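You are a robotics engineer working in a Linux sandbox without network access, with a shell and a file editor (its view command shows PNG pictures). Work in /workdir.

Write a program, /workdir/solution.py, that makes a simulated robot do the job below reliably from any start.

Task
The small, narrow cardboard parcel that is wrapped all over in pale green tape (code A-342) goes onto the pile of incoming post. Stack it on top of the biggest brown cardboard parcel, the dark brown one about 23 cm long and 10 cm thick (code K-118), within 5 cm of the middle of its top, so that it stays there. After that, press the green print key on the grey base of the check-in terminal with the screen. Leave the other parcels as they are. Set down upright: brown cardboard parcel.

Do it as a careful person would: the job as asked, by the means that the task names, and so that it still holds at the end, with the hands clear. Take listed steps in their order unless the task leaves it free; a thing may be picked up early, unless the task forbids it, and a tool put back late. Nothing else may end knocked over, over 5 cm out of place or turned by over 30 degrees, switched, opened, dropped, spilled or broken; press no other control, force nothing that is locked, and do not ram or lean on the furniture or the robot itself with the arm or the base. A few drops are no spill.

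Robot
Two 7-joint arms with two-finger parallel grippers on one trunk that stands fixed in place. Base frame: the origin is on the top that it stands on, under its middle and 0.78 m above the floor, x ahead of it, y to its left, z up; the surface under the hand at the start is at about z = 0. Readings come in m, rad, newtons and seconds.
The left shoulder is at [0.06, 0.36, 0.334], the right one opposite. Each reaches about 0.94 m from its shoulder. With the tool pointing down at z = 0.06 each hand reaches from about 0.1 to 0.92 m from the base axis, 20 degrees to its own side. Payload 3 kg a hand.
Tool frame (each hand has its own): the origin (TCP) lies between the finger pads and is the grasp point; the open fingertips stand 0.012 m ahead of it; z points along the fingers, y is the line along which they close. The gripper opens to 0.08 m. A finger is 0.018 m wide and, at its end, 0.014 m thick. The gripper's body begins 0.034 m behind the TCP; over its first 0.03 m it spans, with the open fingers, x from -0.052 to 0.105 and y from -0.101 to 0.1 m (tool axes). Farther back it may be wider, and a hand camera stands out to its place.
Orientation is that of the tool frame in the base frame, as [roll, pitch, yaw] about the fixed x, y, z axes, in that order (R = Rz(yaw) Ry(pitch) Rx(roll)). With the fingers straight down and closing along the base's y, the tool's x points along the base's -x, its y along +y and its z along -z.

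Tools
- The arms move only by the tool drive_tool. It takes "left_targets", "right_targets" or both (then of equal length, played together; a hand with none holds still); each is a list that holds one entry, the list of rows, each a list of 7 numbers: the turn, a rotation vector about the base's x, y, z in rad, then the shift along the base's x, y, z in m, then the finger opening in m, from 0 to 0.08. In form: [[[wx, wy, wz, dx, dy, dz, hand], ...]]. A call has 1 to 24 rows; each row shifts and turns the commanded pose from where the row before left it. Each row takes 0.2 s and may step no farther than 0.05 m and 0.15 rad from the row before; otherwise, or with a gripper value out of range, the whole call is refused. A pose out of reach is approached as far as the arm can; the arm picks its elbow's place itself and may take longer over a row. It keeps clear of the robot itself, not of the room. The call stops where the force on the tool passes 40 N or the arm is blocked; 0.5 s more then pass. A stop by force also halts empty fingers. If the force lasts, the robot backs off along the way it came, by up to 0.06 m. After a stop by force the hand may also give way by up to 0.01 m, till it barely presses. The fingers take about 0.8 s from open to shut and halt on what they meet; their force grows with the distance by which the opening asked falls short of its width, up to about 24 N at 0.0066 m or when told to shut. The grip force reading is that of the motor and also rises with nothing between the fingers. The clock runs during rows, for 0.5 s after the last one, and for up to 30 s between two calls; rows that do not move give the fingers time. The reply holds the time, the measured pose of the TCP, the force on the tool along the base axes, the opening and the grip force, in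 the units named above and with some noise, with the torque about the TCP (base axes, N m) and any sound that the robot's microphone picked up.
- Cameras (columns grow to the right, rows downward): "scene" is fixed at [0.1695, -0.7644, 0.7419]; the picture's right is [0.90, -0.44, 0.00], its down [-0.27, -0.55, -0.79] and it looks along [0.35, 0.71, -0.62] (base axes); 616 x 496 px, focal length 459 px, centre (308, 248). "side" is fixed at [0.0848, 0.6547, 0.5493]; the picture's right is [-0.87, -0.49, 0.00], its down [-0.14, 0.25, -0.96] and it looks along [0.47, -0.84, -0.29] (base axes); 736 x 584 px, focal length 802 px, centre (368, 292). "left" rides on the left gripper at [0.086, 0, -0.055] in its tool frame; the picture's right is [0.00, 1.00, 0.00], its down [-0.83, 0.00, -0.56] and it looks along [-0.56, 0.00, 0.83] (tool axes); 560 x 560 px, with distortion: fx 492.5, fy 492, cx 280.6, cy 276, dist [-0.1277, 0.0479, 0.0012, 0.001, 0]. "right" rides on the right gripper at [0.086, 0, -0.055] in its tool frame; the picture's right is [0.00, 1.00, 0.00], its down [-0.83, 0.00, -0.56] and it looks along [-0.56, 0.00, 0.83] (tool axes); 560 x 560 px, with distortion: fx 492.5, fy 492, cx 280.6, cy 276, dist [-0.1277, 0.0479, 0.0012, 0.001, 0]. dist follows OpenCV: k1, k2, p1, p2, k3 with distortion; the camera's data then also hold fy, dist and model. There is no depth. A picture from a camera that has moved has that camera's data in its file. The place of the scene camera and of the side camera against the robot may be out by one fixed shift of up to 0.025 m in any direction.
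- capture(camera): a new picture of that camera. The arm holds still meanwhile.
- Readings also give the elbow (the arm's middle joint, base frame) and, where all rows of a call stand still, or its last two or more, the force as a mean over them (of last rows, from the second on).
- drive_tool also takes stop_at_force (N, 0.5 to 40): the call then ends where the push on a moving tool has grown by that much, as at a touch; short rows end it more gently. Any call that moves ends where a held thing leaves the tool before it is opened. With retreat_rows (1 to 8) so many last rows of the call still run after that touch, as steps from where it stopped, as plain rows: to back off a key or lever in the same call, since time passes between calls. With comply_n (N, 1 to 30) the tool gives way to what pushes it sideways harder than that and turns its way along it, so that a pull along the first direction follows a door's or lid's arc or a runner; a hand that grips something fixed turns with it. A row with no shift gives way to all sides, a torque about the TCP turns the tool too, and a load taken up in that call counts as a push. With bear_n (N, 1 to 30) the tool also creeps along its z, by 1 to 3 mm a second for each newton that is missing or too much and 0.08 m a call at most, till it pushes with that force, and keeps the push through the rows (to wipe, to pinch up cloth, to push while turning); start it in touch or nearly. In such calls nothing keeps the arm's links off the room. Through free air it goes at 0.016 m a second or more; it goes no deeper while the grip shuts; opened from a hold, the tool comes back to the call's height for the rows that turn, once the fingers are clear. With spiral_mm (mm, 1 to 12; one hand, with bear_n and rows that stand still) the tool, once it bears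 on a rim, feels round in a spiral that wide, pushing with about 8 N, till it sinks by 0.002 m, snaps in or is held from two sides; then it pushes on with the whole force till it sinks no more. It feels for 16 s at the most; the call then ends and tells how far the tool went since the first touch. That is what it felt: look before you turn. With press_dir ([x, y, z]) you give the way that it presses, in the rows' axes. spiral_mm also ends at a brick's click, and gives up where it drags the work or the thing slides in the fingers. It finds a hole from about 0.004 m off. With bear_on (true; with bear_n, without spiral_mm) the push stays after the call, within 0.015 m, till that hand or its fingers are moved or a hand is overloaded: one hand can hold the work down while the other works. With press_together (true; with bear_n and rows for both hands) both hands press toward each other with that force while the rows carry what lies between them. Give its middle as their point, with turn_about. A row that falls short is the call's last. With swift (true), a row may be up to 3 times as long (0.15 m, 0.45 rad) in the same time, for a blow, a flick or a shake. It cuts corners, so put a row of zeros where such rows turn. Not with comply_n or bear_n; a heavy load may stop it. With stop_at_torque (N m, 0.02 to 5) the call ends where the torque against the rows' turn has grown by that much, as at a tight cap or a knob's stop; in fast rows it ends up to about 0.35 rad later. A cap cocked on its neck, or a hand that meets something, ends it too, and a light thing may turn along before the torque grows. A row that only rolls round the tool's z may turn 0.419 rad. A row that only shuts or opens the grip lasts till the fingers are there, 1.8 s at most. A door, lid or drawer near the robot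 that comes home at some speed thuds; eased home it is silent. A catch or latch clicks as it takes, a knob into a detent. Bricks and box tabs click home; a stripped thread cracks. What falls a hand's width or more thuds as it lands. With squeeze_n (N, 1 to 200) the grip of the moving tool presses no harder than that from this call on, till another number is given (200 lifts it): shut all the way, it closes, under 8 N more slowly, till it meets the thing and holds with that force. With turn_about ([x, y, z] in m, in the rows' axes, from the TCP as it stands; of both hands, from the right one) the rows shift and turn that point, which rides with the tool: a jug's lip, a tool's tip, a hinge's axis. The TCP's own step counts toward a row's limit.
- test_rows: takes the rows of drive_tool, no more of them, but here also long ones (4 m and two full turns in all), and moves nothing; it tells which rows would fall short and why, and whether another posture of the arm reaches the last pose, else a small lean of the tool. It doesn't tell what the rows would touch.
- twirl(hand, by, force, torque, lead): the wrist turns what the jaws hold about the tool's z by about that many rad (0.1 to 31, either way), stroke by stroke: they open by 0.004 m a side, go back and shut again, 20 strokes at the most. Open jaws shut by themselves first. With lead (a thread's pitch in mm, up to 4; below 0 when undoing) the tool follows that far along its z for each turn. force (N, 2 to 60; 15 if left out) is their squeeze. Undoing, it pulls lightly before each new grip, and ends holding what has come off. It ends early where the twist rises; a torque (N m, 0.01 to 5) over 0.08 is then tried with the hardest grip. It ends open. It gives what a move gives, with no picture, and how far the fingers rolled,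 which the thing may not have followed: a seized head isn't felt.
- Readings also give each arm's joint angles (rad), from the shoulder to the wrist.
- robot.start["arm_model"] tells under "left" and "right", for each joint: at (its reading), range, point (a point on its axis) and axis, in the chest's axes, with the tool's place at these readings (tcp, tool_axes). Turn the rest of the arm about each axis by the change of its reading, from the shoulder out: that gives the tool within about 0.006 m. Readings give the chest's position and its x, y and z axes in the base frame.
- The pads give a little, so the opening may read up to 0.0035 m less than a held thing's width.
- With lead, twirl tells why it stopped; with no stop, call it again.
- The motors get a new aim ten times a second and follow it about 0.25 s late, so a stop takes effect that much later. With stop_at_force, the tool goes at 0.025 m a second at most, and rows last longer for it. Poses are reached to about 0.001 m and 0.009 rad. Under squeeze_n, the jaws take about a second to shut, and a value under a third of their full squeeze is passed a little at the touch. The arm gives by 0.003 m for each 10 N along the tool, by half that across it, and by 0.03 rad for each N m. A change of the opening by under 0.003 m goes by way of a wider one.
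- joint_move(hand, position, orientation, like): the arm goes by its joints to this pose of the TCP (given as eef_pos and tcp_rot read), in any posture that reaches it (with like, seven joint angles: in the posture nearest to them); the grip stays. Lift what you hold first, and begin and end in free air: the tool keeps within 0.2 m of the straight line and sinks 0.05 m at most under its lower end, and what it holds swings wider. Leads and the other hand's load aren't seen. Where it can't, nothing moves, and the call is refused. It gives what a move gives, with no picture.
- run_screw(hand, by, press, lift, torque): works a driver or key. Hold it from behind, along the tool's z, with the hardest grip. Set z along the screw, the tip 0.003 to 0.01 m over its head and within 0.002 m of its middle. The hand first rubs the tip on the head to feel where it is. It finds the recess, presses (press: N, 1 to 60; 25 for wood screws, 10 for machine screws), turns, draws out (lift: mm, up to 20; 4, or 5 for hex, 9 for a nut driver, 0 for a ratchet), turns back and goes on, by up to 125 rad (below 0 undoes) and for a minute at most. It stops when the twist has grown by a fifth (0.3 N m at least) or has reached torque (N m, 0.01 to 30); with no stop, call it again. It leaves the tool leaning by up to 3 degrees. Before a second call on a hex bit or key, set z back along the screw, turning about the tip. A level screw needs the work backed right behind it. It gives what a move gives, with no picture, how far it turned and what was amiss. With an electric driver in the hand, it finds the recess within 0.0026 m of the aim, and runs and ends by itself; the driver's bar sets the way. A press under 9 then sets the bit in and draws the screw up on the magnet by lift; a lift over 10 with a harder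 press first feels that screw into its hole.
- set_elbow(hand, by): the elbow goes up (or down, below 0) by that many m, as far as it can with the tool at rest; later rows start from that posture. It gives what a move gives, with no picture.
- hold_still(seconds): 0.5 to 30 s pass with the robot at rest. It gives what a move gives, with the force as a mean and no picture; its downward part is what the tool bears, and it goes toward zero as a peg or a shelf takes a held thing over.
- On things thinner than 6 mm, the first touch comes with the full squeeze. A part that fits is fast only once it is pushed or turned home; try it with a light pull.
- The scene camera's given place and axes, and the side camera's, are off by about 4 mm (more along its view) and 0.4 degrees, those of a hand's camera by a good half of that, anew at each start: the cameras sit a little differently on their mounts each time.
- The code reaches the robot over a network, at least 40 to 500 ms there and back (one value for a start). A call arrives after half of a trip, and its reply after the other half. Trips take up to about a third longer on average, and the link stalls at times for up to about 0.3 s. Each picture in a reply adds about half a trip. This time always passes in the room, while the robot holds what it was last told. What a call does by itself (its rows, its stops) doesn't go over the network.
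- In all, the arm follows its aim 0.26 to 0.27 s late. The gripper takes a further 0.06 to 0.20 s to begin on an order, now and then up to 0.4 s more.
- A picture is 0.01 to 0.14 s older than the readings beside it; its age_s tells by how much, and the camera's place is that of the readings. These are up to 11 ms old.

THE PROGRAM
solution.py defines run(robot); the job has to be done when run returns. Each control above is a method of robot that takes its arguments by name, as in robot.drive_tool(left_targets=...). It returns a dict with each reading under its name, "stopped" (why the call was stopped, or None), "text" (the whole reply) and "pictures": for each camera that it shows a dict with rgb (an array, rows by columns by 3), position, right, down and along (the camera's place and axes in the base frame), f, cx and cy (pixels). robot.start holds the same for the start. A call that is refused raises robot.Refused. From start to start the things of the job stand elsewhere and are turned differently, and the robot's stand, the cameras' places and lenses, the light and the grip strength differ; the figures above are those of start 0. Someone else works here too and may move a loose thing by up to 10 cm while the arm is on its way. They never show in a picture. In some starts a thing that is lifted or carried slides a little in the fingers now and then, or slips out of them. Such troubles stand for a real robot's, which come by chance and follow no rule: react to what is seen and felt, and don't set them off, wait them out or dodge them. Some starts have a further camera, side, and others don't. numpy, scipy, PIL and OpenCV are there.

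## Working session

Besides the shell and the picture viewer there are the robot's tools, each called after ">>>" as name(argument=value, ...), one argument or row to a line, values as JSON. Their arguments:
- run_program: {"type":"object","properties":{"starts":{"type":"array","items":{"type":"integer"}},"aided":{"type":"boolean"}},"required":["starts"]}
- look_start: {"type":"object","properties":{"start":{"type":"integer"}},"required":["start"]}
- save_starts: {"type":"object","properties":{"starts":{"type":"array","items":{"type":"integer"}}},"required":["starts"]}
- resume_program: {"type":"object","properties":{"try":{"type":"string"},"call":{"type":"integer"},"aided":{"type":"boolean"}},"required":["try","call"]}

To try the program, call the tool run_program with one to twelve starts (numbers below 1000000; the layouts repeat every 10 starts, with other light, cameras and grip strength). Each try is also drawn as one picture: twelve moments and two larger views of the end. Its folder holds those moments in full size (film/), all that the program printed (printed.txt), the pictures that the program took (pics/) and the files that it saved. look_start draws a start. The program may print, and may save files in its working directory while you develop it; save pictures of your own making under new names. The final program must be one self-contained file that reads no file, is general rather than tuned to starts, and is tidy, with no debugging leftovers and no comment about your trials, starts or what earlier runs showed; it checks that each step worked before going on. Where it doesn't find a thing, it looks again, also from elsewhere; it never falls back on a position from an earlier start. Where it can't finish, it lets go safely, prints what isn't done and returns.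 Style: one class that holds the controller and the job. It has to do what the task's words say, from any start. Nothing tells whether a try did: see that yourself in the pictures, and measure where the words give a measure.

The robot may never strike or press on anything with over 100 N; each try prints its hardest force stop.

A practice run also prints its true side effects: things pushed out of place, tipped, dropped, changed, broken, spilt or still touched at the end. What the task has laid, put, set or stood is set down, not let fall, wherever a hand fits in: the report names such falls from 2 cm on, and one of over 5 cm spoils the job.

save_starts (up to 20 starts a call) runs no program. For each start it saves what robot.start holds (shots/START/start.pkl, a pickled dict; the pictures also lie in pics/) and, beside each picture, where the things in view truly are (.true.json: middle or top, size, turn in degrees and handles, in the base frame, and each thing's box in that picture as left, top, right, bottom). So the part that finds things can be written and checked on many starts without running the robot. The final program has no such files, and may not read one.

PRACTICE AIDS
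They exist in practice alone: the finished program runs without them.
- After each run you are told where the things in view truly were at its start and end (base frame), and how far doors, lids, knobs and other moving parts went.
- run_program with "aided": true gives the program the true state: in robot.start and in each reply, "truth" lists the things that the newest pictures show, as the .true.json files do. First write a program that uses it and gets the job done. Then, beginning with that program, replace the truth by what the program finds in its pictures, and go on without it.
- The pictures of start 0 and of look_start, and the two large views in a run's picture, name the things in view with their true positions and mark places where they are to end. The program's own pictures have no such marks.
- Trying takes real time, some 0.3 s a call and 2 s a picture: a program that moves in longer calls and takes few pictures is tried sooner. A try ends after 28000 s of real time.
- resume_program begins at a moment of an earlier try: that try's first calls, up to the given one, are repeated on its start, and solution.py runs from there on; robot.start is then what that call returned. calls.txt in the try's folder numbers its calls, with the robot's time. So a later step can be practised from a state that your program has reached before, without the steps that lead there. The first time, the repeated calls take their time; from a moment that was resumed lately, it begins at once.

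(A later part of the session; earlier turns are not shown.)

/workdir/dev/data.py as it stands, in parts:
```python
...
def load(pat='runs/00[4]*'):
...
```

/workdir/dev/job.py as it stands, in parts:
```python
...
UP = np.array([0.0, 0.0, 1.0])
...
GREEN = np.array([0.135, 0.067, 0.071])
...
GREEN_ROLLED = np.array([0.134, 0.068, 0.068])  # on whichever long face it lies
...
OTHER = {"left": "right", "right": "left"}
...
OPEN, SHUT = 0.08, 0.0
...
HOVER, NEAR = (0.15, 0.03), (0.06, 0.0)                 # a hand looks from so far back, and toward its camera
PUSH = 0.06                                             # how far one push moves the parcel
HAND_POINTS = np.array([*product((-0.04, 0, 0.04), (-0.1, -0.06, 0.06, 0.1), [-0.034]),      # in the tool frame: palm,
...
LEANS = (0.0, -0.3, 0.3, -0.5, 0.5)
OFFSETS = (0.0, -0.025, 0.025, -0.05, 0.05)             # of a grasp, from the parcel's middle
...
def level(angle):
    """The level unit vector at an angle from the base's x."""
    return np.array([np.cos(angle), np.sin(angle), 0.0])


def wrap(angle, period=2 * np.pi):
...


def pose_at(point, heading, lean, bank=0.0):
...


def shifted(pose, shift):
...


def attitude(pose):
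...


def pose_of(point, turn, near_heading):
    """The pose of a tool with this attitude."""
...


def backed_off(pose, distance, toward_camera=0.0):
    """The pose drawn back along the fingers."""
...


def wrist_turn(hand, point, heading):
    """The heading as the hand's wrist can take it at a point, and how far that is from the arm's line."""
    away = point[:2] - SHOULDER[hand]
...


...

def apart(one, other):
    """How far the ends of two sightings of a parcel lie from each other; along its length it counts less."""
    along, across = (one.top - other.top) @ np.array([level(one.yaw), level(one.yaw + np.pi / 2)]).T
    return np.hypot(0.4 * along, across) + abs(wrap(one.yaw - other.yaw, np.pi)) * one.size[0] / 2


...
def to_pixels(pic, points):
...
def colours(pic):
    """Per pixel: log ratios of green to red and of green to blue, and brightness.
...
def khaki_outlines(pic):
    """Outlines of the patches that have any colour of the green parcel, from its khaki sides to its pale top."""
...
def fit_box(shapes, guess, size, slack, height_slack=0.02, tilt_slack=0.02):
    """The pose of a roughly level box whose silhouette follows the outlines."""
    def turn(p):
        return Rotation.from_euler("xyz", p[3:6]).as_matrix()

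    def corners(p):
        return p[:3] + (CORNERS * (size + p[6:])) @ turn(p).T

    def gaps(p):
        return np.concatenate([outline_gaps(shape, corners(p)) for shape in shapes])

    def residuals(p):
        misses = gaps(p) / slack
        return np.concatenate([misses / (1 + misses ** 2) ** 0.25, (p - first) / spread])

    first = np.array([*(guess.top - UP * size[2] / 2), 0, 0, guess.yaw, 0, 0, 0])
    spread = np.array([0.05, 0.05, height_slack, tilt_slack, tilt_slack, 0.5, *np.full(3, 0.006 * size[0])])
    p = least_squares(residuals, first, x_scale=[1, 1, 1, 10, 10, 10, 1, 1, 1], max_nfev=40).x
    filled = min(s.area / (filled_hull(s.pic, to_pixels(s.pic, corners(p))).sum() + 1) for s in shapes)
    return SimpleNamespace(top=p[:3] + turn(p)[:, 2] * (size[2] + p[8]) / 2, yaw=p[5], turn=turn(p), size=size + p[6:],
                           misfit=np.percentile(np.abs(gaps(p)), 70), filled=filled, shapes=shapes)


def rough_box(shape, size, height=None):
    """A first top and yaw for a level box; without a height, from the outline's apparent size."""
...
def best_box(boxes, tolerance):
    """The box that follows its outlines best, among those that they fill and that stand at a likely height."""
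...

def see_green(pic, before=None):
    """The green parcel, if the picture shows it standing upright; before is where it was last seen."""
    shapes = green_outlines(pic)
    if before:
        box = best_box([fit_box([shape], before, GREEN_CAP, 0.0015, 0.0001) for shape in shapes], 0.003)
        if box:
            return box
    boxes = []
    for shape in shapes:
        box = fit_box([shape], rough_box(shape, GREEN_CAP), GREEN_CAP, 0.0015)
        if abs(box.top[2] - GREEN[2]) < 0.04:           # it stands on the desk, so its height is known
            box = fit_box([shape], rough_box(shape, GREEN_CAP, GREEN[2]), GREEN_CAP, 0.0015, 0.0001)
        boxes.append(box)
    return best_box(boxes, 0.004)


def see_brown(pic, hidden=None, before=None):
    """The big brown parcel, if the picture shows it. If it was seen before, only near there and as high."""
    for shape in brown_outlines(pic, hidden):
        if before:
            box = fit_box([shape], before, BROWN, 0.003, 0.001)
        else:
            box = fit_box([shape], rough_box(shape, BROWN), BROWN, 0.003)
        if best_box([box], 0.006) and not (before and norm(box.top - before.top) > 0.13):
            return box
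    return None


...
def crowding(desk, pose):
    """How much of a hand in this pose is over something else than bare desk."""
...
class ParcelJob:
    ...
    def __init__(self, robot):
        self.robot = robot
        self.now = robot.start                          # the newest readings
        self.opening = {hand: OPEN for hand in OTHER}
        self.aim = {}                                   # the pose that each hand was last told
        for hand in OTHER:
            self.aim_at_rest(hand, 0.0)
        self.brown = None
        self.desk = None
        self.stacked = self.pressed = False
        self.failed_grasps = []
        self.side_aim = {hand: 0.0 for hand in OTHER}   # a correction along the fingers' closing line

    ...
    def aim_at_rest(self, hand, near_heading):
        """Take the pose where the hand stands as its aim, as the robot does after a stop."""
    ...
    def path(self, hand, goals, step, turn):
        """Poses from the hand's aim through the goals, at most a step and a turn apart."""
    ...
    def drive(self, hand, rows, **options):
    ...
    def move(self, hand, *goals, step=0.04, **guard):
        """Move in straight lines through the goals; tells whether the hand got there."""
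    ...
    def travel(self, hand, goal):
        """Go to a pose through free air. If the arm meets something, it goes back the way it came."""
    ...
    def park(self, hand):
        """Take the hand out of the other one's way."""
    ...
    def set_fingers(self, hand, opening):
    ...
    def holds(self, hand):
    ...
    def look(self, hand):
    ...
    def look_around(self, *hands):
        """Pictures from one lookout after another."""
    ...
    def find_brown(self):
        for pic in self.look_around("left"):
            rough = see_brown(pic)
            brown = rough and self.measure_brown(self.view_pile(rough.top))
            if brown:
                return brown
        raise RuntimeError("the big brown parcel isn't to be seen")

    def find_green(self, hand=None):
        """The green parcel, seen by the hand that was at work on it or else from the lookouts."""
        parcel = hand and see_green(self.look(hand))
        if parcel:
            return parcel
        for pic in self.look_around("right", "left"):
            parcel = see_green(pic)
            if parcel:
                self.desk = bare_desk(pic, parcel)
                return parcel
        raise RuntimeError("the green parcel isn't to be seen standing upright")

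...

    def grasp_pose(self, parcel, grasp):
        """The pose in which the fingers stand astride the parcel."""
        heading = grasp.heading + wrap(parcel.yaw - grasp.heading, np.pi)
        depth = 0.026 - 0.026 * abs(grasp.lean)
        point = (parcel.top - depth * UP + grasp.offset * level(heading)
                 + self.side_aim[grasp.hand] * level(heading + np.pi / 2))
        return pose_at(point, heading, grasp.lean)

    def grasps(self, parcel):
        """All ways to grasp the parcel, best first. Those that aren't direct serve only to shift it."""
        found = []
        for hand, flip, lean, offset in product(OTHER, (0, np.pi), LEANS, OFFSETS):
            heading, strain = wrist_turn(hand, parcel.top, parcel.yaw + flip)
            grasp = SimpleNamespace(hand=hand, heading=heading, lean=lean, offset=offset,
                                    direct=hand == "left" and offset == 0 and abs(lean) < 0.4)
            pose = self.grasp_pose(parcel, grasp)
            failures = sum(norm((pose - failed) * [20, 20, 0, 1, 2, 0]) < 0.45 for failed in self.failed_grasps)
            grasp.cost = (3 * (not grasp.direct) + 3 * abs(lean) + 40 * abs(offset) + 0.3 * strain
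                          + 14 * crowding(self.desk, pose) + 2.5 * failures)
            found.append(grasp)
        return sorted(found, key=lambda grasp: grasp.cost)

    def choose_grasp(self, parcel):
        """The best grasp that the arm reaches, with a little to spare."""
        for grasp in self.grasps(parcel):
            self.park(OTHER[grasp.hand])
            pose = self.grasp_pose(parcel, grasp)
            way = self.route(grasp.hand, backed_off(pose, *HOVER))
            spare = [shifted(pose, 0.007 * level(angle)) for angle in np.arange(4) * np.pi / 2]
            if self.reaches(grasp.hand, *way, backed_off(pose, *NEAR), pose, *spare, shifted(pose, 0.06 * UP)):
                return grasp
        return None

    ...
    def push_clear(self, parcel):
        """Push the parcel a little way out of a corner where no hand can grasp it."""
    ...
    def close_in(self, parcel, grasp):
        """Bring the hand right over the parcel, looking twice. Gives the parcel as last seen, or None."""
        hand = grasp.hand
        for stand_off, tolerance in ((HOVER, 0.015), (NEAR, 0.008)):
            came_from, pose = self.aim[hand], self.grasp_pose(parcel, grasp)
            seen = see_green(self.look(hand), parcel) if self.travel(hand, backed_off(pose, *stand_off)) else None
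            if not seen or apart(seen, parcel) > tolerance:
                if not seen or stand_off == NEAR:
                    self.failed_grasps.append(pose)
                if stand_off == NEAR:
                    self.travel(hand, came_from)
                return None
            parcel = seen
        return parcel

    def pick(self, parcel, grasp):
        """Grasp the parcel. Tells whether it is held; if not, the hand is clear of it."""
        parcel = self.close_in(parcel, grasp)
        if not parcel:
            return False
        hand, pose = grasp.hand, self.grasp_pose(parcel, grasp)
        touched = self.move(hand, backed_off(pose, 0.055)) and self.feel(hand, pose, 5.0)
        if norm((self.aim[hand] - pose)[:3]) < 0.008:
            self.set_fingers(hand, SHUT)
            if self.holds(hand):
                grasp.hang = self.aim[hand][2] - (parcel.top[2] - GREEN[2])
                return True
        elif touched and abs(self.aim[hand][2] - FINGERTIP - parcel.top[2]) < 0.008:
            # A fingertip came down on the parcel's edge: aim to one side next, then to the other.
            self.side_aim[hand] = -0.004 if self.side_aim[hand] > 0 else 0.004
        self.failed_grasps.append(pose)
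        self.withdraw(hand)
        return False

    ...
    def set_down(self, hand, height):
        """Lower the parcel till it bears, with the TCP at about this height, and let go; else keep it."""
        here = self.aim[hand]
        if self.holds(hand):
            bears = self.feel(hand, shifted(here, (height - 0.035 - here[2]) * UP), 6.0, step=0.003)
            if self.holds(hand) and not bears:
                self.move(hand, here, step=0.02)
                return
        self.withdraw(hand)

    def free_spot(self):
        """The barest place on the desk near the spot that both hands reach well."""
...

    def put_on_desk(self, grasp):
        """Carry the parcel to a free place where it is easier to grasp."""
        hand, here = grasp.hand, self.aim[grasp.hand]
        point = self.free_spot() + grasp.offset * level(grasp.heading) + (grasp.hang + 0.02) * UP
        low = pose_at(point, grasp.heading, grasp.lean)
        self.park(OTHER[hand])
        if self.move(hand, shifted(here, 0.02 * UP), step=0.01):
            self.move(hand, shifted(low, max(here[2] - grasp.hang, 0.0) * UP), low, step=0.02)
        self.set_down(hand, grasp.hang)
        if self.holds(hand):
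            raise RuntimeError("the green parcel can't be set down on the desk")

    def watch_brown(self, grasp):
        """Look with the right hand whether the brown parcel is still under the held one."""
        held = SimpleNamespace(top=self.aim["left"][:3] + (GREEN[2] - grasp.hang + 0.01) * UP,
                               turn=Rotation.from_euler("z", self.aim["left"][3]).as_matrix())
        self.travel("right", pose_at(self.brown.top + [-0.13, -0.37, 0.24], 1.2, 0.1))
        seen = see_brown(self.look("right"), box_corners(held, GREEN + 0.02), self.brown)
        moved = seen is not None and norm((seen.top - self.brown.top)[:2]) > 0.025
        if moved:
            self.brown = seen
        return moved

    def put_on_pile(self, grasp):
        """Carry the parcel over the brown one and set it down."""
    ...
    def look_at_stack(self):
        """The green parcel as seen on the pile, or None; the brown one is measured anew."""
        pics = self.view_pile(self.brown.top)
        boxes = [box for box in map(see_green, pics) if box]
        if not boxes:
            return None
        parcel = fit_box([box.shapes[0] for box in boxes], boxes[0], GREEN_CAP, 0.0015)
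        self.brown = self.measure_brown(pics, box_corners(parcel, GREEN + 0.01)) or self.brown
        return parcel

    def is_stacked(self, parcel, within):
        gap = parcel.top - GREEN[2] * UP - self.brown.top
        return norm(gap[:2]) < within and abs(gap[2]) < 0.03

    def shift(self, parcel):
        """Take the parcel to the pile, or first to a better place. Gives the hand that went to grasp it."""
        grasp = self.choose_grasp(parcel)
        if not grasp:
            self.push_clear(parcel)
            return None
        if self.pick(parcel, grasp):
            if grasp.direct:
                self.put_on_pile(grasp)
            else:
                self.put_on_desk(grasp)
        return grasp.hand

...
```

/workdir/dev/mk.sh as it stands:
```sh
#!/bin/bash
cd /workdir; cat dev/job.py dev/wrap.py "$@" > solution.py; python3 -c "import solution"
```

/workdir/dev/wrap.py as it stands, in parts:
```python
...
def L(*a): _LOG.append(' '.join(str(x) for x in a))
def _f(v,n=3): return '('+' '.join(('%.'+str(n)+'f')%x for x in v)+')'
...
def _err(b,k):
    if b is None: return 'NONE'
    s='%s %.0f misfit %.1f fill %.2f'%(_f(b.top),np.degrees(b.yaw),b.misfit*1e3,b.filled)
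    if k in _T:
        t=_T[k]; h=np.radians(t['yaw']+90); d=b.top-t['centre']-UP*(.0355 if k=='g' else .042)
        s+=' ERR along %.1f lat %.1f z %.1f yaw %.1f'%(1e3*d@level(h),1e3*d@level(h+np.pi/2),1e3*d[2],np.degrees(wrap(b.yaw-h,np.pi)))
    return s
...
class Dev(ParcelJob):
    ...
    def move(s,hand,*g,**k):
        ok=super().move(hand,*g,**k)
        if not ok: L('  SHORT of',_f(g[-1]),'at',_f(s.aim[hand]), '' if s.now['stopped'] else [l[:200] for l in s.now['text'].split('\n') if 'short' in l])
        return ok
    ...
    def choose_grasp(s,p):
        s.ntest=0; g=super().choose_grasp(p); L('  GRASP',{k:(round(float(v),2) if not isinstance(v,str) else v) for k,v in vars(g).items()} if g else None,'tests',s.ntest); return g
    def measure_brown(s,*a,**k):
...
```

View /workdir/dev/v.png

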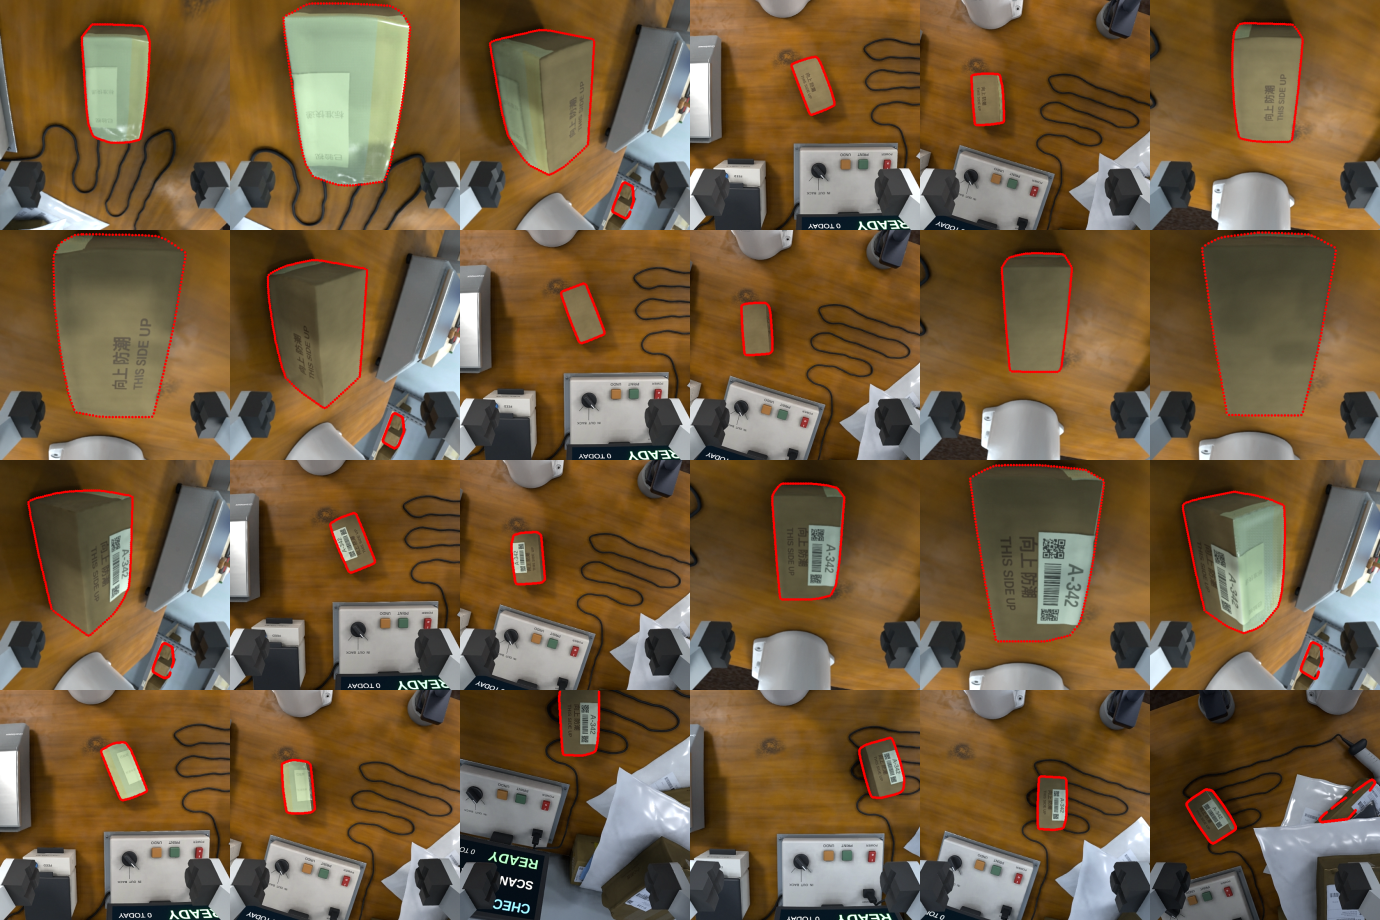

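```bash
cd /workdir && python3 - <<'EOF'
p='dev/job.py'; s=open(p).read()
def rep(a,b):
    global s
    assert s.count(a)==1,(s.count(a),a)
    s=s.replace(a,b)
rep('''filled=filled, shapes=shapes)''','''filled=filled, shapes=shapes, fallen=False)''')
rep('''def see_green(pic, before=None):
    """The green parcel, if the picture shows it standing upright; before is where it was last seen."""
''','''def see_cap(pic, before=None):
    """The green parcel by its pale top, if it stands upright; before is where it was just seen."""
''')
rep('''def see_brown(pic, hidden=None, before=None):''','''def see_body(pic, near):
    """The green parcel by its whole silhouette, near a place. If it has fallen over, its top is to its left."""
    boxes = []
    for shape in khaki_outlines(pic):
        box = fit_box([shape], rough_box(shape, GREEN_ROLLED, GREEN_ROLLED[2]), GREEN_ROLLED, 0.002, 0.002)
        if box.misfit > 0.0013:                         # it doesn't lie flat on the desk
            box = fit_box([shape], rough_box(shape, GREEN_ROLLED + 0.02), GREEN_ROLLED, 0.002, 0.05, 0.2)
        if box.filled > 0.85 and norm((box.top - near)[:2]) < 0.35:
            boxes.append(box)
    box = best_box(boxes, 0.0018)
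    if box:
        by_red, by_blue, _ = colours(pic)
        grid = np.array([(*place, 0.0) for place in product(np.linspace(-0.8, 0.8, 33), repeat=2)])
        columns, rows = np.clip(to_pixels(pic, box.top + grid * box.size @ box.turn.T), 0, min(by_red.shape) - 1).T
        khaki = by_red[rows, columns] < -0.07
        pale = ~khaki & ((by_red + by_blue)[rows, columns] > 0.12)
        box.fallen = khaki[np.abs(grid).max(axis=1) < 0.36].mean() > 0.25
        # All that is pale lies toward its top. If nothing pale shows, the top faces away from the camera.
        if np.mean(pale * grid[:, 1]) < 0.02 * (pic["position"] - box.top) @ box.turn[:, 1]:
            box.yaw, box.turn = box.yaw + np.pi, box.turn * [-1, -1, 1]
    return box


def see_green(pic, near=None, before=None):
    """The green parcel. If it has fallen over or lies aslant, it is only found near a given place."""
    cap, body = see_cap(pic, before), None if near is None else see_body(pic, near)
    if cap and body and norm((cap.top - body.top)[:2]) < 0.08 and (body.fallen or is_aslant(body)):
        return body
    return cap or body


def see_brown(pic, hidden=None, before=None):''')
rep('''def apart(one, other):''','''def is_aslant(box):
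    return box.turn[2, 2] < np.cos(0.12)


def apart(one, other):''')
rep('''PUSH = 0.06 ''','''ROLL, ROLL_HEADING = 0.9, -3.5                          # banked so far, a parcel on its side tips onto its base
PUSH = 0.06 ''')
rep('''        self.desk = None
''','''        self.desk = None
        self.last_place = None                          # where the green parcel was last seen or held
''')
rep('''        parcel = hand and see_green(self.look(hand))
        if parcel:
            return parcel
        for pic in self.look_around("right", "left"):
            parcel = see_green(pic)
''','''        parcel = hand and see_green(self.look(hand), self.last_place)
        if parcel:
            return parcel
        for pic in self.look_around("right", "left"):
            parcel = see_green(pic, self.last_place)
''')
rep('''isn't to be seen standing upright")''','''isn't to be seen")''')
a=s.index('    def grasp_pose(self'); b=s.index('    def choose_grasp')
s=s[:a]+'''    def grasp_pose(self, parcel, grasp):
        """The pose in which the fingers stand astride the parcel, square to its sides."""
        turn = parcel.turn if is_aslant(parcel) else Rotation.from_euler("z", parcel.yaw).as_matrix()
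        if np.cos(parcel.yaw - grasp.heading) < 0:
            turn = turn * [-1, -1, 1]
        point = parcel.top + turn @ [grasp.offset, self.side_aim[grasp.hand], -grasp.depth]
        return pose_of(point, Rotation.from_matrix(turn) * attitude(pose_at(point, 0.0, grasp.lean)), grasp.heading)

    def grasps(self, parcel):
        """All ways to grasp the parcel, best first. Those that aren't direct serve only to shift it."""
        found = []
        for hand, flip, lean, offset in product(OTHER, (0, np.pi), LEANS, OFFSETS):
            heading, strain = wrist_turn(hand, parcel.top, parcel.yaw + flip)
            direct = hand == "left" and offset == 0 and abs(lean) < (0.1 if parcel.fallen else 0.4)
            depth = 0.012 if direct and parcel.fallen else 0.026 - 0.026 * abs(lean)
            grasp = SimpleNamespace(hand=hand, heading=heading, flip=flip, lean=lean, offset=offset, depth=depth,
                                    hang=GREEN[2] - depth, direct=direct)
            pose = self.grasp_pose(parcel, grasp)
            failures = sum(norm((pose - failed) * [20, 20, 0, 1, 2, 0]) < 0.45 for failed in self.failed_grasps)
            grasp.cost = (3 * (not direct) + 3 * abs(lean) + 40 * abs(offset) + 0.3 * strain
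                          + 14 * crowding(self.desk, pose) + 2.5 * failures)
            found.append(grasp)
        return sorted(found, key=lambda grasp: grasp.cost)

'''+s[b:]
rep('''            seen = see_green(self.look(hand), parcel) if self.travel(hand, backed_off(pose, *stand_off)) else None
            if not seen or apart(seen, parcel) > tolerance:
''','''            seen = self.travel(hand, backed_off(pose, *stand_off)) and see_green(self.look(hand), parcel.top, parcel)
            if not seen or seen.fallen != parcel.fallen or apart(seen, parcel) > tolerance:
''')
rep('''                grasp.hang = self.aim[hand][2] - (parcel.top[2] - GREEN[2])
''','')
rep('''        """Lower the parcel till it bears, with the TCP at about this height, and let go; else keep it."""
        here = self.aim[hand]
''','''        """Lower the parcel till it bears, with the TCP at about this height, and let go; else keep it."""
        here = self.aim[hand]
        self.last_place = here[:3]
''')
a=s.index('    def put_on_desk(self'); b=s.index('    def watch_brown')
s=s[:a]+'''    def put_on_desk(self, grasp, roll=False):
        """Carry the parcel to a free place where it is easy to grasp. Roll it there, if it lies on its side."""
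        hand, here = grasp.hand, self.aim[grasp.hand]
        heading = ROLL_HEADING + grasp.flip if roll else grasp.heading
        low = pose_at(self.free_spot() + grasp.offset * level(heading) + (grasp.hang + 0.025) * UP, heading, grasp.lean)
        way = [shifted(low, max(here[2] - grasp.hang, 0.0) * UP), low]
        if roll:
            way.append(pose_at(low[:3], heading, 0.0, ROLL * np.cos(grasp.flip)))
        self.park(OTHER[hand])
        if self.move(hand, shifted(here, 0.025 * UP), step=0.01):
            self.move(hand, *way, step=0.02)
        self.set_down(hand, grasp.hang)
        if self.holds(hand):
            raise RuntimeError("the green parcel can't be set down on the desk")

'''+s[b:]
rep('''        boxes = [box for box in map(see_green, pics) if box]''','''        boxes = [box for box in map(see_cap, pics) if box]''')
rep('''        return norm(gap[:2]) < within and abs(gap[2]) < 0.03''','''        return not parcel.fallen and norm(gap[:2]) < within and abs(gap[2]) < 0.03''')
rep('''        grasp = self.choose_grasp(parcel)
        if not grasp:
            self.push_clear(parcel)
            return None
        if self.pick(parcel, grasp):
            if grasp.direct:
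                self.put_on_pile(grasp)
            else:
                self.put_on_desk(grasp)
''','''        self.last_place = parcel.top
        grasp = self.choose_grasp(parcel)
        if not grasp:
            self.push_clear(parcel)
            return None
        if self.pick(parcel, grasp):
            if grasp.direct and not parcel.fallen:
                self.put_on_pile(grasp)
            else:
                self.put_on_desk(grasp, roll=grasp.direct)
''')
rep('''                self.put_on_desk(grasp, roll=grasp.direct)
''','''                self.put_on_desk(grasp, roll=grasp.direct)
''')
open(p,'w').write(s)
EOF
python3 - <<'EOF'
p='/workdir/dev/wrap.py'; s=open(p).read()
s=s.replace("s='%s %.0f misfit %.1f fill %.2f'%(_f(b.top),np.degrees(b.yaw),b.misfit*1e3,b.filled)","s='%s %.0f misfit %.1f fill %.2f%s%s'%(_f(b.top),np.degrees(b.yaw),b.misfit*1e3,b.filled,' FALLEN'*bool(b.fallen),' ASLANT %.0f'%np.degrees(np.arccos(b.turn[2,2])) if is_aslant(b) else '')")
s=s.replace("d=b.top-t['centre']-UP*(.0355 if k=='g' else .042)","h=b.yaw if t['tilt']>10 else h; d=b.top-t['centre']-b.turn[:,2]*(.0355 if k=='g' else .042)")
s=s.replace("for k,v in vars(g).items()}","for k,v in vars(g).items() if k not in('depth','hang','flip')}")
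open(p,'w').write(s)
EOF
cat > dev/fp.py <<'EOF'
# false positives of the silhouette fit over all saved pictures
import sys; sys.path.insert(0,'dev')
from data import *; from job import *; from multiprocessing import Pool
def one(d):
    out=[]
    for s in load(d):
        g=s['g']; pic=s['pic']
        if s['tag'] in('find_key',): continue
        b=see_body(pic,np.array([.45,.05,0])) if s['tag'] in('view_pile','look_around','watch_brown') else None
        if b and (not g or norm(b.top[:2]-g['centre'][:2])>.05): out.append(('FP',s['run'],s['i'],s['tag'],b.top.round(2).tolist(),round(b.misfit*1e3,1),round(b.filled,2)))
        if g and s['tag']!='watch_brown':
            b=see_body(pic,np.array(g['centre']))
            if b and norm(b.top[:2]-g['centre'][:2])<.05:
                t=g.get('tilt',0)
                if b.fallen!=(t>45) or (is_aslant(b) and abs(wrap(t,90))<5): out.append(('WRONG',s['run'],s['i'],s['tag'],t,bool(b.fallen),round(np.degrees(np.arccos(b.turn[2,2]))),round(b.misfit*1e3,1),round(b.top[2],3)))
                else: out.append(('ok',))
                if 80<t<100: out.append(('side',s['run'],s['i'],round(np.degrees(wrap(b.yaw)))))
    return out
ds=[d for p in sys.argv[1:] for d in sorted(glob.glob(p))]
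res=sum(Pool(2).map(one,ds),[])
print(sum(r[0]=='ok' for r in res),'ok')
for r in res:
    if r[0]!='ok': print(*r)
EOF
time python3 dev/fp.py 'runs/01[4-7]_*' | head -60
```

```text
206 ok
FP 015_start14 9 watch_brown [0.54, -0.0, 0.34] 1.4 0.93
side 016_start20 15 17
side 016_start20 16 16
side 016_start20 17 16
side 016_start20 19 15
side 016_start20 22 16
FP 016_start21 9 watch_brown [0.54, 0.05, 0.34] 1.8 0.92
FP 016_start28 22 view_pile [0.51, 0.26, 0.4] 1.8 0.97
FP 016_start31 12 watch_brown [0.55, 0.0, 0.34] 1.5 0.92
FP 016_start38 12 watch_brown [0.54, 0.1, 0.33] 1.7 0.92
FP 016_start38 15 view_pile [0.51, 0.26, 0.4] 1.8 0.97
FP 016_start38 22 view_pile [0.5, 0.26, 0.4] 1.7 0.97
FP 016_start40 9 watch_brown [0.54, 0.0, 0.34] 1.7 0.92
FP 016_start41 12 view_pile [0.5, 0.21, 0.4] 1.6 0.97
WRONG 016_start50 15 find_green 0 False 19 1.5 0.064
FP 016_start58 9 watch_brown [0.54, 0.1, 0.34] 1.8 0.92
side 017_start6 3 21
side 017_start6 4 21
side 017_start6 5 21
side 017_start6 6 21
side 017_start6 7 20
side 017_start6 13 -159
side 017_start6 14 -158
side 017_start6 15 -158
side 017_start6 16 -158
side 017_start6 17 -158
real	2m13.537s
user	4m3.348s
sys	0m12.488s
```

```bash
cd /workdir && python3 - <<'EOF'
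p='dev/job.py'; s=open(p).read()
a='''        if box.filled > 0.85 and norm((box.top - near)[:2]) < 0.35:'''
assert a in s
s=s.replace(a,'''        if box.filled > 0.85 and box.top[2] < 0.25 and norm((box.top - near)[:2]) < 0.35:''')
open(p,'w').write(s)
EOF
cat > dev/drop.py <<'EOF'

# experiment: let the parcel go somewhere along the carry, to practise the recovery
DROPS,LO,HI=3,0.2,0.95
class Dev2(Dev):
    def work(s):
        s.left=DROPS; s.rng=np.random.default_rng(int(abs(s.now['left_eef_pos'][0]*1e4)+s.robot.start['pictures']['left']['rgb'].sum()%1000)); Dev1.work(s)
    def move(s,hand,*g,**k):
        if _sys._getframe(1).f_code.co_name=='put_on_pile' and len(g)==2 and s.left and s.holds(hand):
            s.left-=1
            poses=s.path(hand,g,k['step'],.11); d=np.cumsum([norm((b-a)[:3]) for a,b in zip([s.aim[hand],*poses],poses)])
            n=int(np.searchsorted(d,d[-1]*s.rng.uniform(LO,HI)))+1; poses=poses[:n+2]
            if len(poses)>20: Dev1.move(s,hand,*poses[:-15],step=.05); poses=poses[-15:]
            if not s.holds(hand): return False
            rows=s.rows(hand,poses)
            for r in rows[-4:]: r[6]=0.08
            s.drive(hand,rows); s.aim_at_rest(hand,poses[-1][3]); s.set_fingers(hand,SHUT); L('  DROP at',_f(poses[-3]))
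            return False
        return Dev1.move(s,hand,*g,**k)
Dev1=Dev; Dev=Dev2
EOF
sed -i 's/ok=super().move(hand/ok=ParcelJob.move(s,hand/' dev/wrap.py
cat > dev/sum2.sh <<'EOF'
#!/bin/bash
cd /workdir; for d in runs/$1_*; do echo "== $d $(tail -1 $d/printed.txt | cut -c1-150 | sed 's/Done: the.*/ok/')"; grep -E "TRUE [gb]|GRASP|DROP|STOP|NONE|FALLEN|ASLANT|Error|SHORT" $d/log.txt | grep -v -E "^ *[0-9.]+ (set_down|press_key).*(click|as much as)|SHORT of \([0-9. -]{12}0.(2[45]|0[0-3])|TRUE g \[0.6[0-9]*, [0-9.]+, 0.3" | sed -E "s/'(hand|heading|lean|offset|direct|cost)': //g; s/ F \(.*q \([^)]*\)//; s/stopped in row//; s/the force on the tool changed by as much as was asked/force/; s/; the commanded.*//; s/misfit //; s/ fill [0-9.]+//; s/ERR along/E/; s/ lat / /; s/ z / /; s/ yaw .*//;s/ tests.*//" | uniq -c | sed -E 's/^ +1 +/ /; s/^ +/ /' | cut -c1-${2:-130}; done
EOF
chmod +x dev/sum2.sh; dev/mk.sh dev/drop.py
```

```text
(no output)
```

>>> run_program(
  starts=[63,64,65,66,69,62],
  aided=true,
)

```text
start 63: the program ran to its end; ended at 286 s after 197 calls; force stops 0; side effects: box green tape tipped; box big was pushed out of place; box green tape was dropped, not set down; picture: runs/018_start63/film.png
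truly, at the start (base frame, m): cardboard parcel middle [0.327, -0.303, 0.036], turned -102.0 degrees; cardboard parcel middle [0.607, 0.227, 0.196], turned -105.0 degrees; print key middle [0.532, -0.145, 0.049], slid to -0.0 (shut 0.0, open 0.003); parcel terminal plug middle [0.77, -0.38, 0.16], turned -90.0 degrees; large padded mailer middle [0.584, 0.254, 0.122], turned -95.0 degrees; padded mailer middle [0.609, 0.222, 0.118], turned -95.0 degrees; mode dial middle [0.548, -0.262, 0.054], turned to -40.0 degrees (shut -40.0, open 40.0); printer lid middle [0.639, -0.47, 0.085], turned to -0.0 degrees (shut 0.0, open 105.0); feed key middle [0.555, -0.5, 0.08], slid to -0.0 (shut 0.0, open 0.003); undo key middle [0.532, -0.192, 0.049], slid to -0.0 (shut 0.0, open 0.003)
truly, at the end (base frame, m): cardboard parcel middle [0.232, -0.165, 0.039], turned 10.0 degrees; cardboard parcel middle [0.42, 0.074, 0.085], turned -125.0 degrees; print key middle [0.532, -0.145, 0.049], slid to -0.0 (shut 0.0, open 0.003); large padded mailer middle [0.573, 0.259, 0.108]; padded mailer middle [0.612, 0.222, 0.11]; dark mailing bag middle [0.517, 0.306, 0.078]
truly, parts that move: print key slides from 0 (shut) to 3 (open) mm: -0 at the start, -0 to -0 on the way, -0 at the end; mode dial turns from -40 (shut) to 40 (open) degrees: -40 at the start, -40 to -40 on the way, -40 at the end; printer lid turns from 0 (shut) to 105 (open) degrees: -0 at the start, -0 to -0 on the way, -0 at the end; feed key slides from 0 (shut) to 3 (open) mm: -0 at the start, -0 to -0 on the way, -0 at the end; undo key slides from 0 (shut) to 3 (open) mm: -0 at the start, -0 to -0 on the way, -0 at the end; terminal power switch turns from -12 (shut) to 12 (open) degrees: 12 at the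 start, 12 to 12 on the way, 12 at the end
Not done: stacking the green parcel and pressing the print key (the green parcel isn't to be seen).

start 64: the program ran to its end; ended at 294 s after 190 calls; force stops 0; side effects: box green tape was dropped, not set down; picture: runs/018_start64/film.png
truly, at the start (base frame, m): cardboard parcel middle [0.34, -0.271, 0.036], turned -141.0 degrees; cardboard parcel middle [0.607, 0.227, 0.196], turned -105.0 degrees; print key middle [0.532, -0.145, 0.049], slid to -0.0 (shut 0.0, open 0.003); parcel terminal plug middle [0.77, -0.38, 0.16], turned -90.0 degrees; printer lid middle [0.639, -0.47, 0.085], turned to -0.0 degrees (shut 0.0, open 105.0); mode dial middle [0.548, -0.262, 0.054], turned to -40.0 degrees (shut -40.0, open 40.0); feed key middle [0.555, -0.5, 0.08], slid to -0.0 (shut 0.0, open 0.003); large padded mailer middle [0.584, 0.254, 0.122], turned -95.0 degrees; undo key middle [0.532, -0.192, 0.049], slid to -0.0 (shut 0.0, open 0.003); padded mailer middle [0.609, 0.222, 0.118], turned -95.0 degrees
truly, at the end (base frame, m): cardboard parcel middle [0.572, 0.208, 0.26], turned 92.0 degrees; cardboard parcel middle [0.584, 0.228, 0.184], turned -96.0 degrees; print key middle [0.532, -0.145, 0.049], slid to -0.0 (shut 0.0, open 0.003); large padded mailer middle [0.574, 0.26, 0.111]; padded mailer middle [0.612, 0.222, 0.111]; dark mailing bag middle [0.517, 0.311, 0.08]
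truly, parts that move: print key slides from 0 (shut) to 3 (open) mm: -0 at the start, -0 to 3 on the way, -0 at the end; printer lid turns from 0 (shut) to 105 (open) degrees: -0 at the start, -0 to -0 on the way, -0 at the end; mode dial turns from -40 (shut) to 40 (open) degrees: -40 at the start, -40 to -40 on the way, -40 at the end; feed key slides from 0 (shut) to 3 (open) mm: -0 at the start, -0 to -0 on the way, -0 at the end; undo key slides from 0 (shut) to 3 (open) mm: -0 at the start, -0 to -0 on the way, -0 at the end; terminal power switch turns from -12 (shut) to 12 (open) degrees: 12 at the start, 12 to 12 on the way, 12 at the end
Done: the green parcel stands on the brown one and the print key was pressed.

start 65: the program ran to its end; ended at 339 s after 209 calls; force stops 1, the hardest at 41 N; side effects: box big was pushed out of place; bag big white was pushed out of place; box green tape was dropped, not set down; picture: runs/018_start65/film.png
truly, at the start (base frame, m): cardboard parcel middle [0.313, -0.379, 0.036], turned -157.0 degrees; cardboard parcel middle [0.607, 0.227, 0.196], turned -105.0 degrees; print key middle [0.532, -0.145, 0.049], slid to -0.0 (shut 0.0, open 0.003); large padded mailer middle [0.584, 0.254, 0.122], turned -95.0 degrees; padded mailer middle [0.609, 0.222, 0.118], turned -95.0 degrees; parcel terminal plug middle [0.77, -0.38, 0.16], turned -90.0 degrees; cardboard parcel middle [0.702, 0.115, 0.056], turned -86.0 degrees
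truly, at the end (base frame, m): cardboard parcel middle [0.323, -0.24, 0.036], turned 75.0 degrees; cardboard parcel middle [0.37, 0.139, 0.095], turned -54.0 degrees; print key middle [0.532, -0.145, 0.049], slid to -0.0 (shut 0.0, open 0.003); large padded mailer middle [0.556, 0.269, 0.106]; padded mailer middle [0.612, 0.225, 0.111]; dark mailing bag middle [0.514, 0.312, 0.08]
truly, parts that move: print key slides from 0 (shut) to 3 (open) mm: -0 at the start, -0 to -0 on the way, -0 at the end; mode dial turns from -40 (shut) to 40 (open) degrees: -40 at the start, -40 to -40 on the way, -40 at the end; undo key slides from 0 (shut) to 3 (open) mm: -0 at the start, -0 to -0 on the way, -0 at the end; terminal power switch turns from -12 (shut) to 12 (open) degrees: 12 at the start, 12 to 12 on the way, 12 at the end; feed key slides from 0 (shut) to 3 (open) mm: -0 at the start, -0 to -0 on the way, -0 at the end; printer lid turns from 0 (shut) to 105 (open) degrees: -0 at the start, -0 to -0 on the way, -0 at the end; parcel scale tare button slides from 0 (shut) to 2 (open) mm: -0 at the start, -0 to -0 on the way, -0 at the end
Not done: stacking the green parcel and pressing the print key (the big brown parcel isn't to be seen).

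start 66: the program ran to its end; ended at 273 s after 185 calls; force stops 0; side effects: box green tape was dropped, not set down; picture: runs/018_start66/film.png
truly, at the start (base frame, m): cardboard parcel middle [0.324, -0.219, 0.036], turned 9.0 degrees; cardboard parcel middle [0.607, 0.227, 0.196], turned -105.0 degrees; print key middle [0.532, -0.145, 0.049], slid to -0.0 (shut 0.0, open 0.003); large padded mailer middle [0.584, 0.254, 0.122], turned -95.0 degrees; mode dial middle [0.548, -0.262, 0.054], turned to -40.0 degrees (shut -40.0, open 40.0); padded mailer middle [0.609, 0.222, 0.118], turned -95.0 degrees; undo key middle [0.532, -0.192, 0.049], slid to -0.0 (shut 0.0, open 0.003); parcel terminal plug middle [0.77, -0.38, 0.16], turned -90.0 degrees; feed key middle [0.555, -0.5, 0.08], slid to -0.0 (shut 0.0, open 0.003); printer lid middle [0.639, -0.47, 0.085], turned to -0.0 degrees (shut 0.0, open 105.0); dark mailing bag middle [0.52, 0.306, 0.087], turned -74.0 degrees; scanner plug middle [0.635, -0.085, 0.069], turned -90.0 degrees; terminal power switch middle [0.536, -0.08, 0.048], turned to 12.0 degrees (shut -12.0, open 12.0)
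truly, at the end (base frame, m): cardboard parcel middle [0.573, 0.227, 0.261], turned -110.0 degrees; cardboard parcel middle [0.575, 0.232, 0.183], turned -111.0 degrees; print key middle [0.532, -0.145, 0.049], slid to -0.0 (shut 0.0, open 0.003); large padded mailer middle [0.561, 0.259, 0.109]; padded mailer middle [0.612, 0.222, 0.11]; dark mailing bag middle [0.514, 0.309, 0.08]
truly, parts that move: print key slides from 0 (shut) to 3 (open) mm: -0 at the start, -0 to 3 on the way, -0 at the end; mode dial turns from -40 (shut) to 40 (open) degrees: -40 at the start, -40 to -40 on the way, -40 at the end; undo key slides from 0 (shut) to 3 (open) mm: -0 at the start, -0 to -0 on the way, -0 at the end; feed key slides from 0 (shut) to 3 (open) mm: -0 at the start, -0 to -0 on the way, -0 at the end; printer lid turns from 0 (shut) to 105 (open) degrees: -0 at the start, -0 to -0 on the way, -0 at the end; terminal power switch turns from -12 (shut) to 12 (open) degrees: 12 at the start, 12 to 12 on the way, 12 at the end; parcel scale tare button slides from 0 (shut) to 2 (open) mm: -0 at the start, -0 to -0 on the way, -0 at the end
Done: the green parcel stands on the brown one and the print key was pressed.

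start 69: the program ran to its end; ended at 595 s after 313 calls; force stops 2, the hardest at 40 N; side effects: box big was pushed out of place; bag big white was pushed out of place; box green tape was dropped, not set down; picture: runs/018_start69/film.png
truly, at the start (base frame, m): cardboard parcel middle [0.296, -0.291, 0.036], turned -124.0 degrees; cardboard parcel middle [0.607, 0.227, 0.196], turned -105.0 degrees; print key middle [0.532, -0.145, 0.049], slid to -0.0 (shut 0.0, open 0.003); large padded mailer middle [0.584, 0.254, 0.122], turned -95.0 degrees; padded mailer middle [0.609, 0.222, 0.118], turned -95.0 degrees; parcel terminal plug middle [0.77, -0.38, 0.16], turned -90.0 degrees; dark mailing bag middle [0.52, 0.306, 0.087], turned -74.0 degrees; printer lid middle [0.639, -0.47, 0.085], turned to -0.0 degrees (shut 0.0, open 105.0); cardboard parcel middle [0.702, 0.115, 0.056], turned -86.0 degrees; feed key middle [0.555, -0.5, 0.08], slid to -0.0 (shut 0.0, open 0.003); mode dial middle [0.548, -0.262, 0.054], turned to -40.0 degrees (shut -40.0, open 40.0); scanner plug middle [0.635, -0.085, 0.069], turned -90.0 degrees; label printer middle [0.61, -0.47, 0.039], turned -90.0 degrees; cardboard parcel middle [0.589, 0.306, 0.035], turned -76.0 degrees
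truly, at the end (base frame, m): cardboard parcel middle [0.324, -0.24, 0.036], turned -111.0 degrees; cardboard parcel middle [0.4, 0.059, 0.082], turned -128.0 degrees; print key middle [0.532, -0.145, 0.049], slid to -0.0 (shut 0.0, open 0.003); large padded mailer middle [0.546, 0.256, 0.104]; dark mailing bag middle [0.516, 0.311, 0.08]; padded mailer middle [0.613, 0.223, 0.11]
truly, parts that move: print key slides from 0 (shut) to 3 (open) mm: -0 at the start, -0 to -0 on the way, -0 at the end; printer lid turns from 0 (shut) to 105 (open) degrees: -0 at the start, -0 to -0 on the way, -0 at the end; feed key slides from 0 (shut) to 3 (open) mm: -0 at the start, -0 to -0 on the way, -0 at the end; mode dial turns from -40 (shut) to 40 (open) degrees: -40 at the start, -40 to -40 on the way, -40 at the end; undo key slides from 0 (shut) to 3 (open) mm: -0 at the start, -0 to -0 on the way, -0 at the end; terminal power switch turns from -12 (shut) to 12 (open) degrees: 12 at the start, 12 to 12 on the way, 12 at the end; scanner trigger slides from 0 (shut) to 5 (open) mm: -0 at the start, -0 to -0 on the way, -0 at the end
Not done: stacking the green parcel and pressing the print key (the big brown parcel isn't to be seen).

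start 62: the program ran to its end; ended at 233 s after 153 calls; force stops 1, the hardest at 55 N; side effects: box green tape was dropped, not set down; picture: runs/018_start62/film.png
truly, at the start (base frame, m): cardboard parcel middle [0.26, -0.291, 0.036], turned 102.0 degrees; cardboard parcel middle [0.607, 0.227, 0.196], turned -105.0 degrees; print key middle [0.532, -0.145, 0.049], slid to -0.0 (shut 0.0, open 0.003); parcel terminal plug middle [0.77, -0.38, 0.16], turned -90.0 degrees; printer lid middle [0.639, -0.47, 0.085], turned to -0.0 degrees (shut 0.0, open 105.0); large padded mailer middle [0.584, 0.254, 0.122], turned -95.0 degrees; feed key middle [0.555, -0.5, 0.08], slid to -0.0 (shut 0.0, open 0.003); mode dial middle [0.548, -0.262, 0.054], turned to -40.0 degrees (shut -40.0, open 40.0); padded mailer middle [0.609, 0.222, 0.118], turned -95.0 degrees
truly, at the end (base frame, m): cardboard parcel middle [0.574, 0.215, 0.261], turned 77.0 degrees; cardboard parcel middle [0.585, 0.229, 0.185], turned -103.0 degrees; print key middle [0.532, -0.145, 0.049], slid to -0.0 (shut 0.0, open 0.003); large padded mailer middle [0.573, 0.258, 0.112]; padded mailer middle [0.61, 0.224, 0.111]; dark mailing bag middle [0.512, 0.307, 0.081]
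truly, parts that move: print key slides from 0 (shut) to 3 (open) mm: -0 at the start, -0 to 3 on the way, -0 at the end; printer lid turns from 0 (shut) to 105 (open) degrees: -0 at the start, -0 to -0 on the way, -0 at the end; feed key slides from 0 (shut) to 3 (open) mm: -0 at the start, -0 to -0 on the way, -0 at the end; mode dial turns from -40 (shut) to 40 (open) degrees: -40 at the start, -40 to -40 on the way, -40 at the end; undo key slides from 0 (shut) to 3 (open) mm: -0 at the start, -0 to -0 on the way, -0 at the end; terminal power switch turns from -12 (shut) to 12 (open) degrees: 12 at the start, 12 to 12 on the way, 12 at the end; scanner trigger slides from 0 (shut) to 5 (open) mm: -0 at the start, -0 to -0 on the way, -0 at the end
Done: the green parcel stands on the brown one and the print key was pressed.
```

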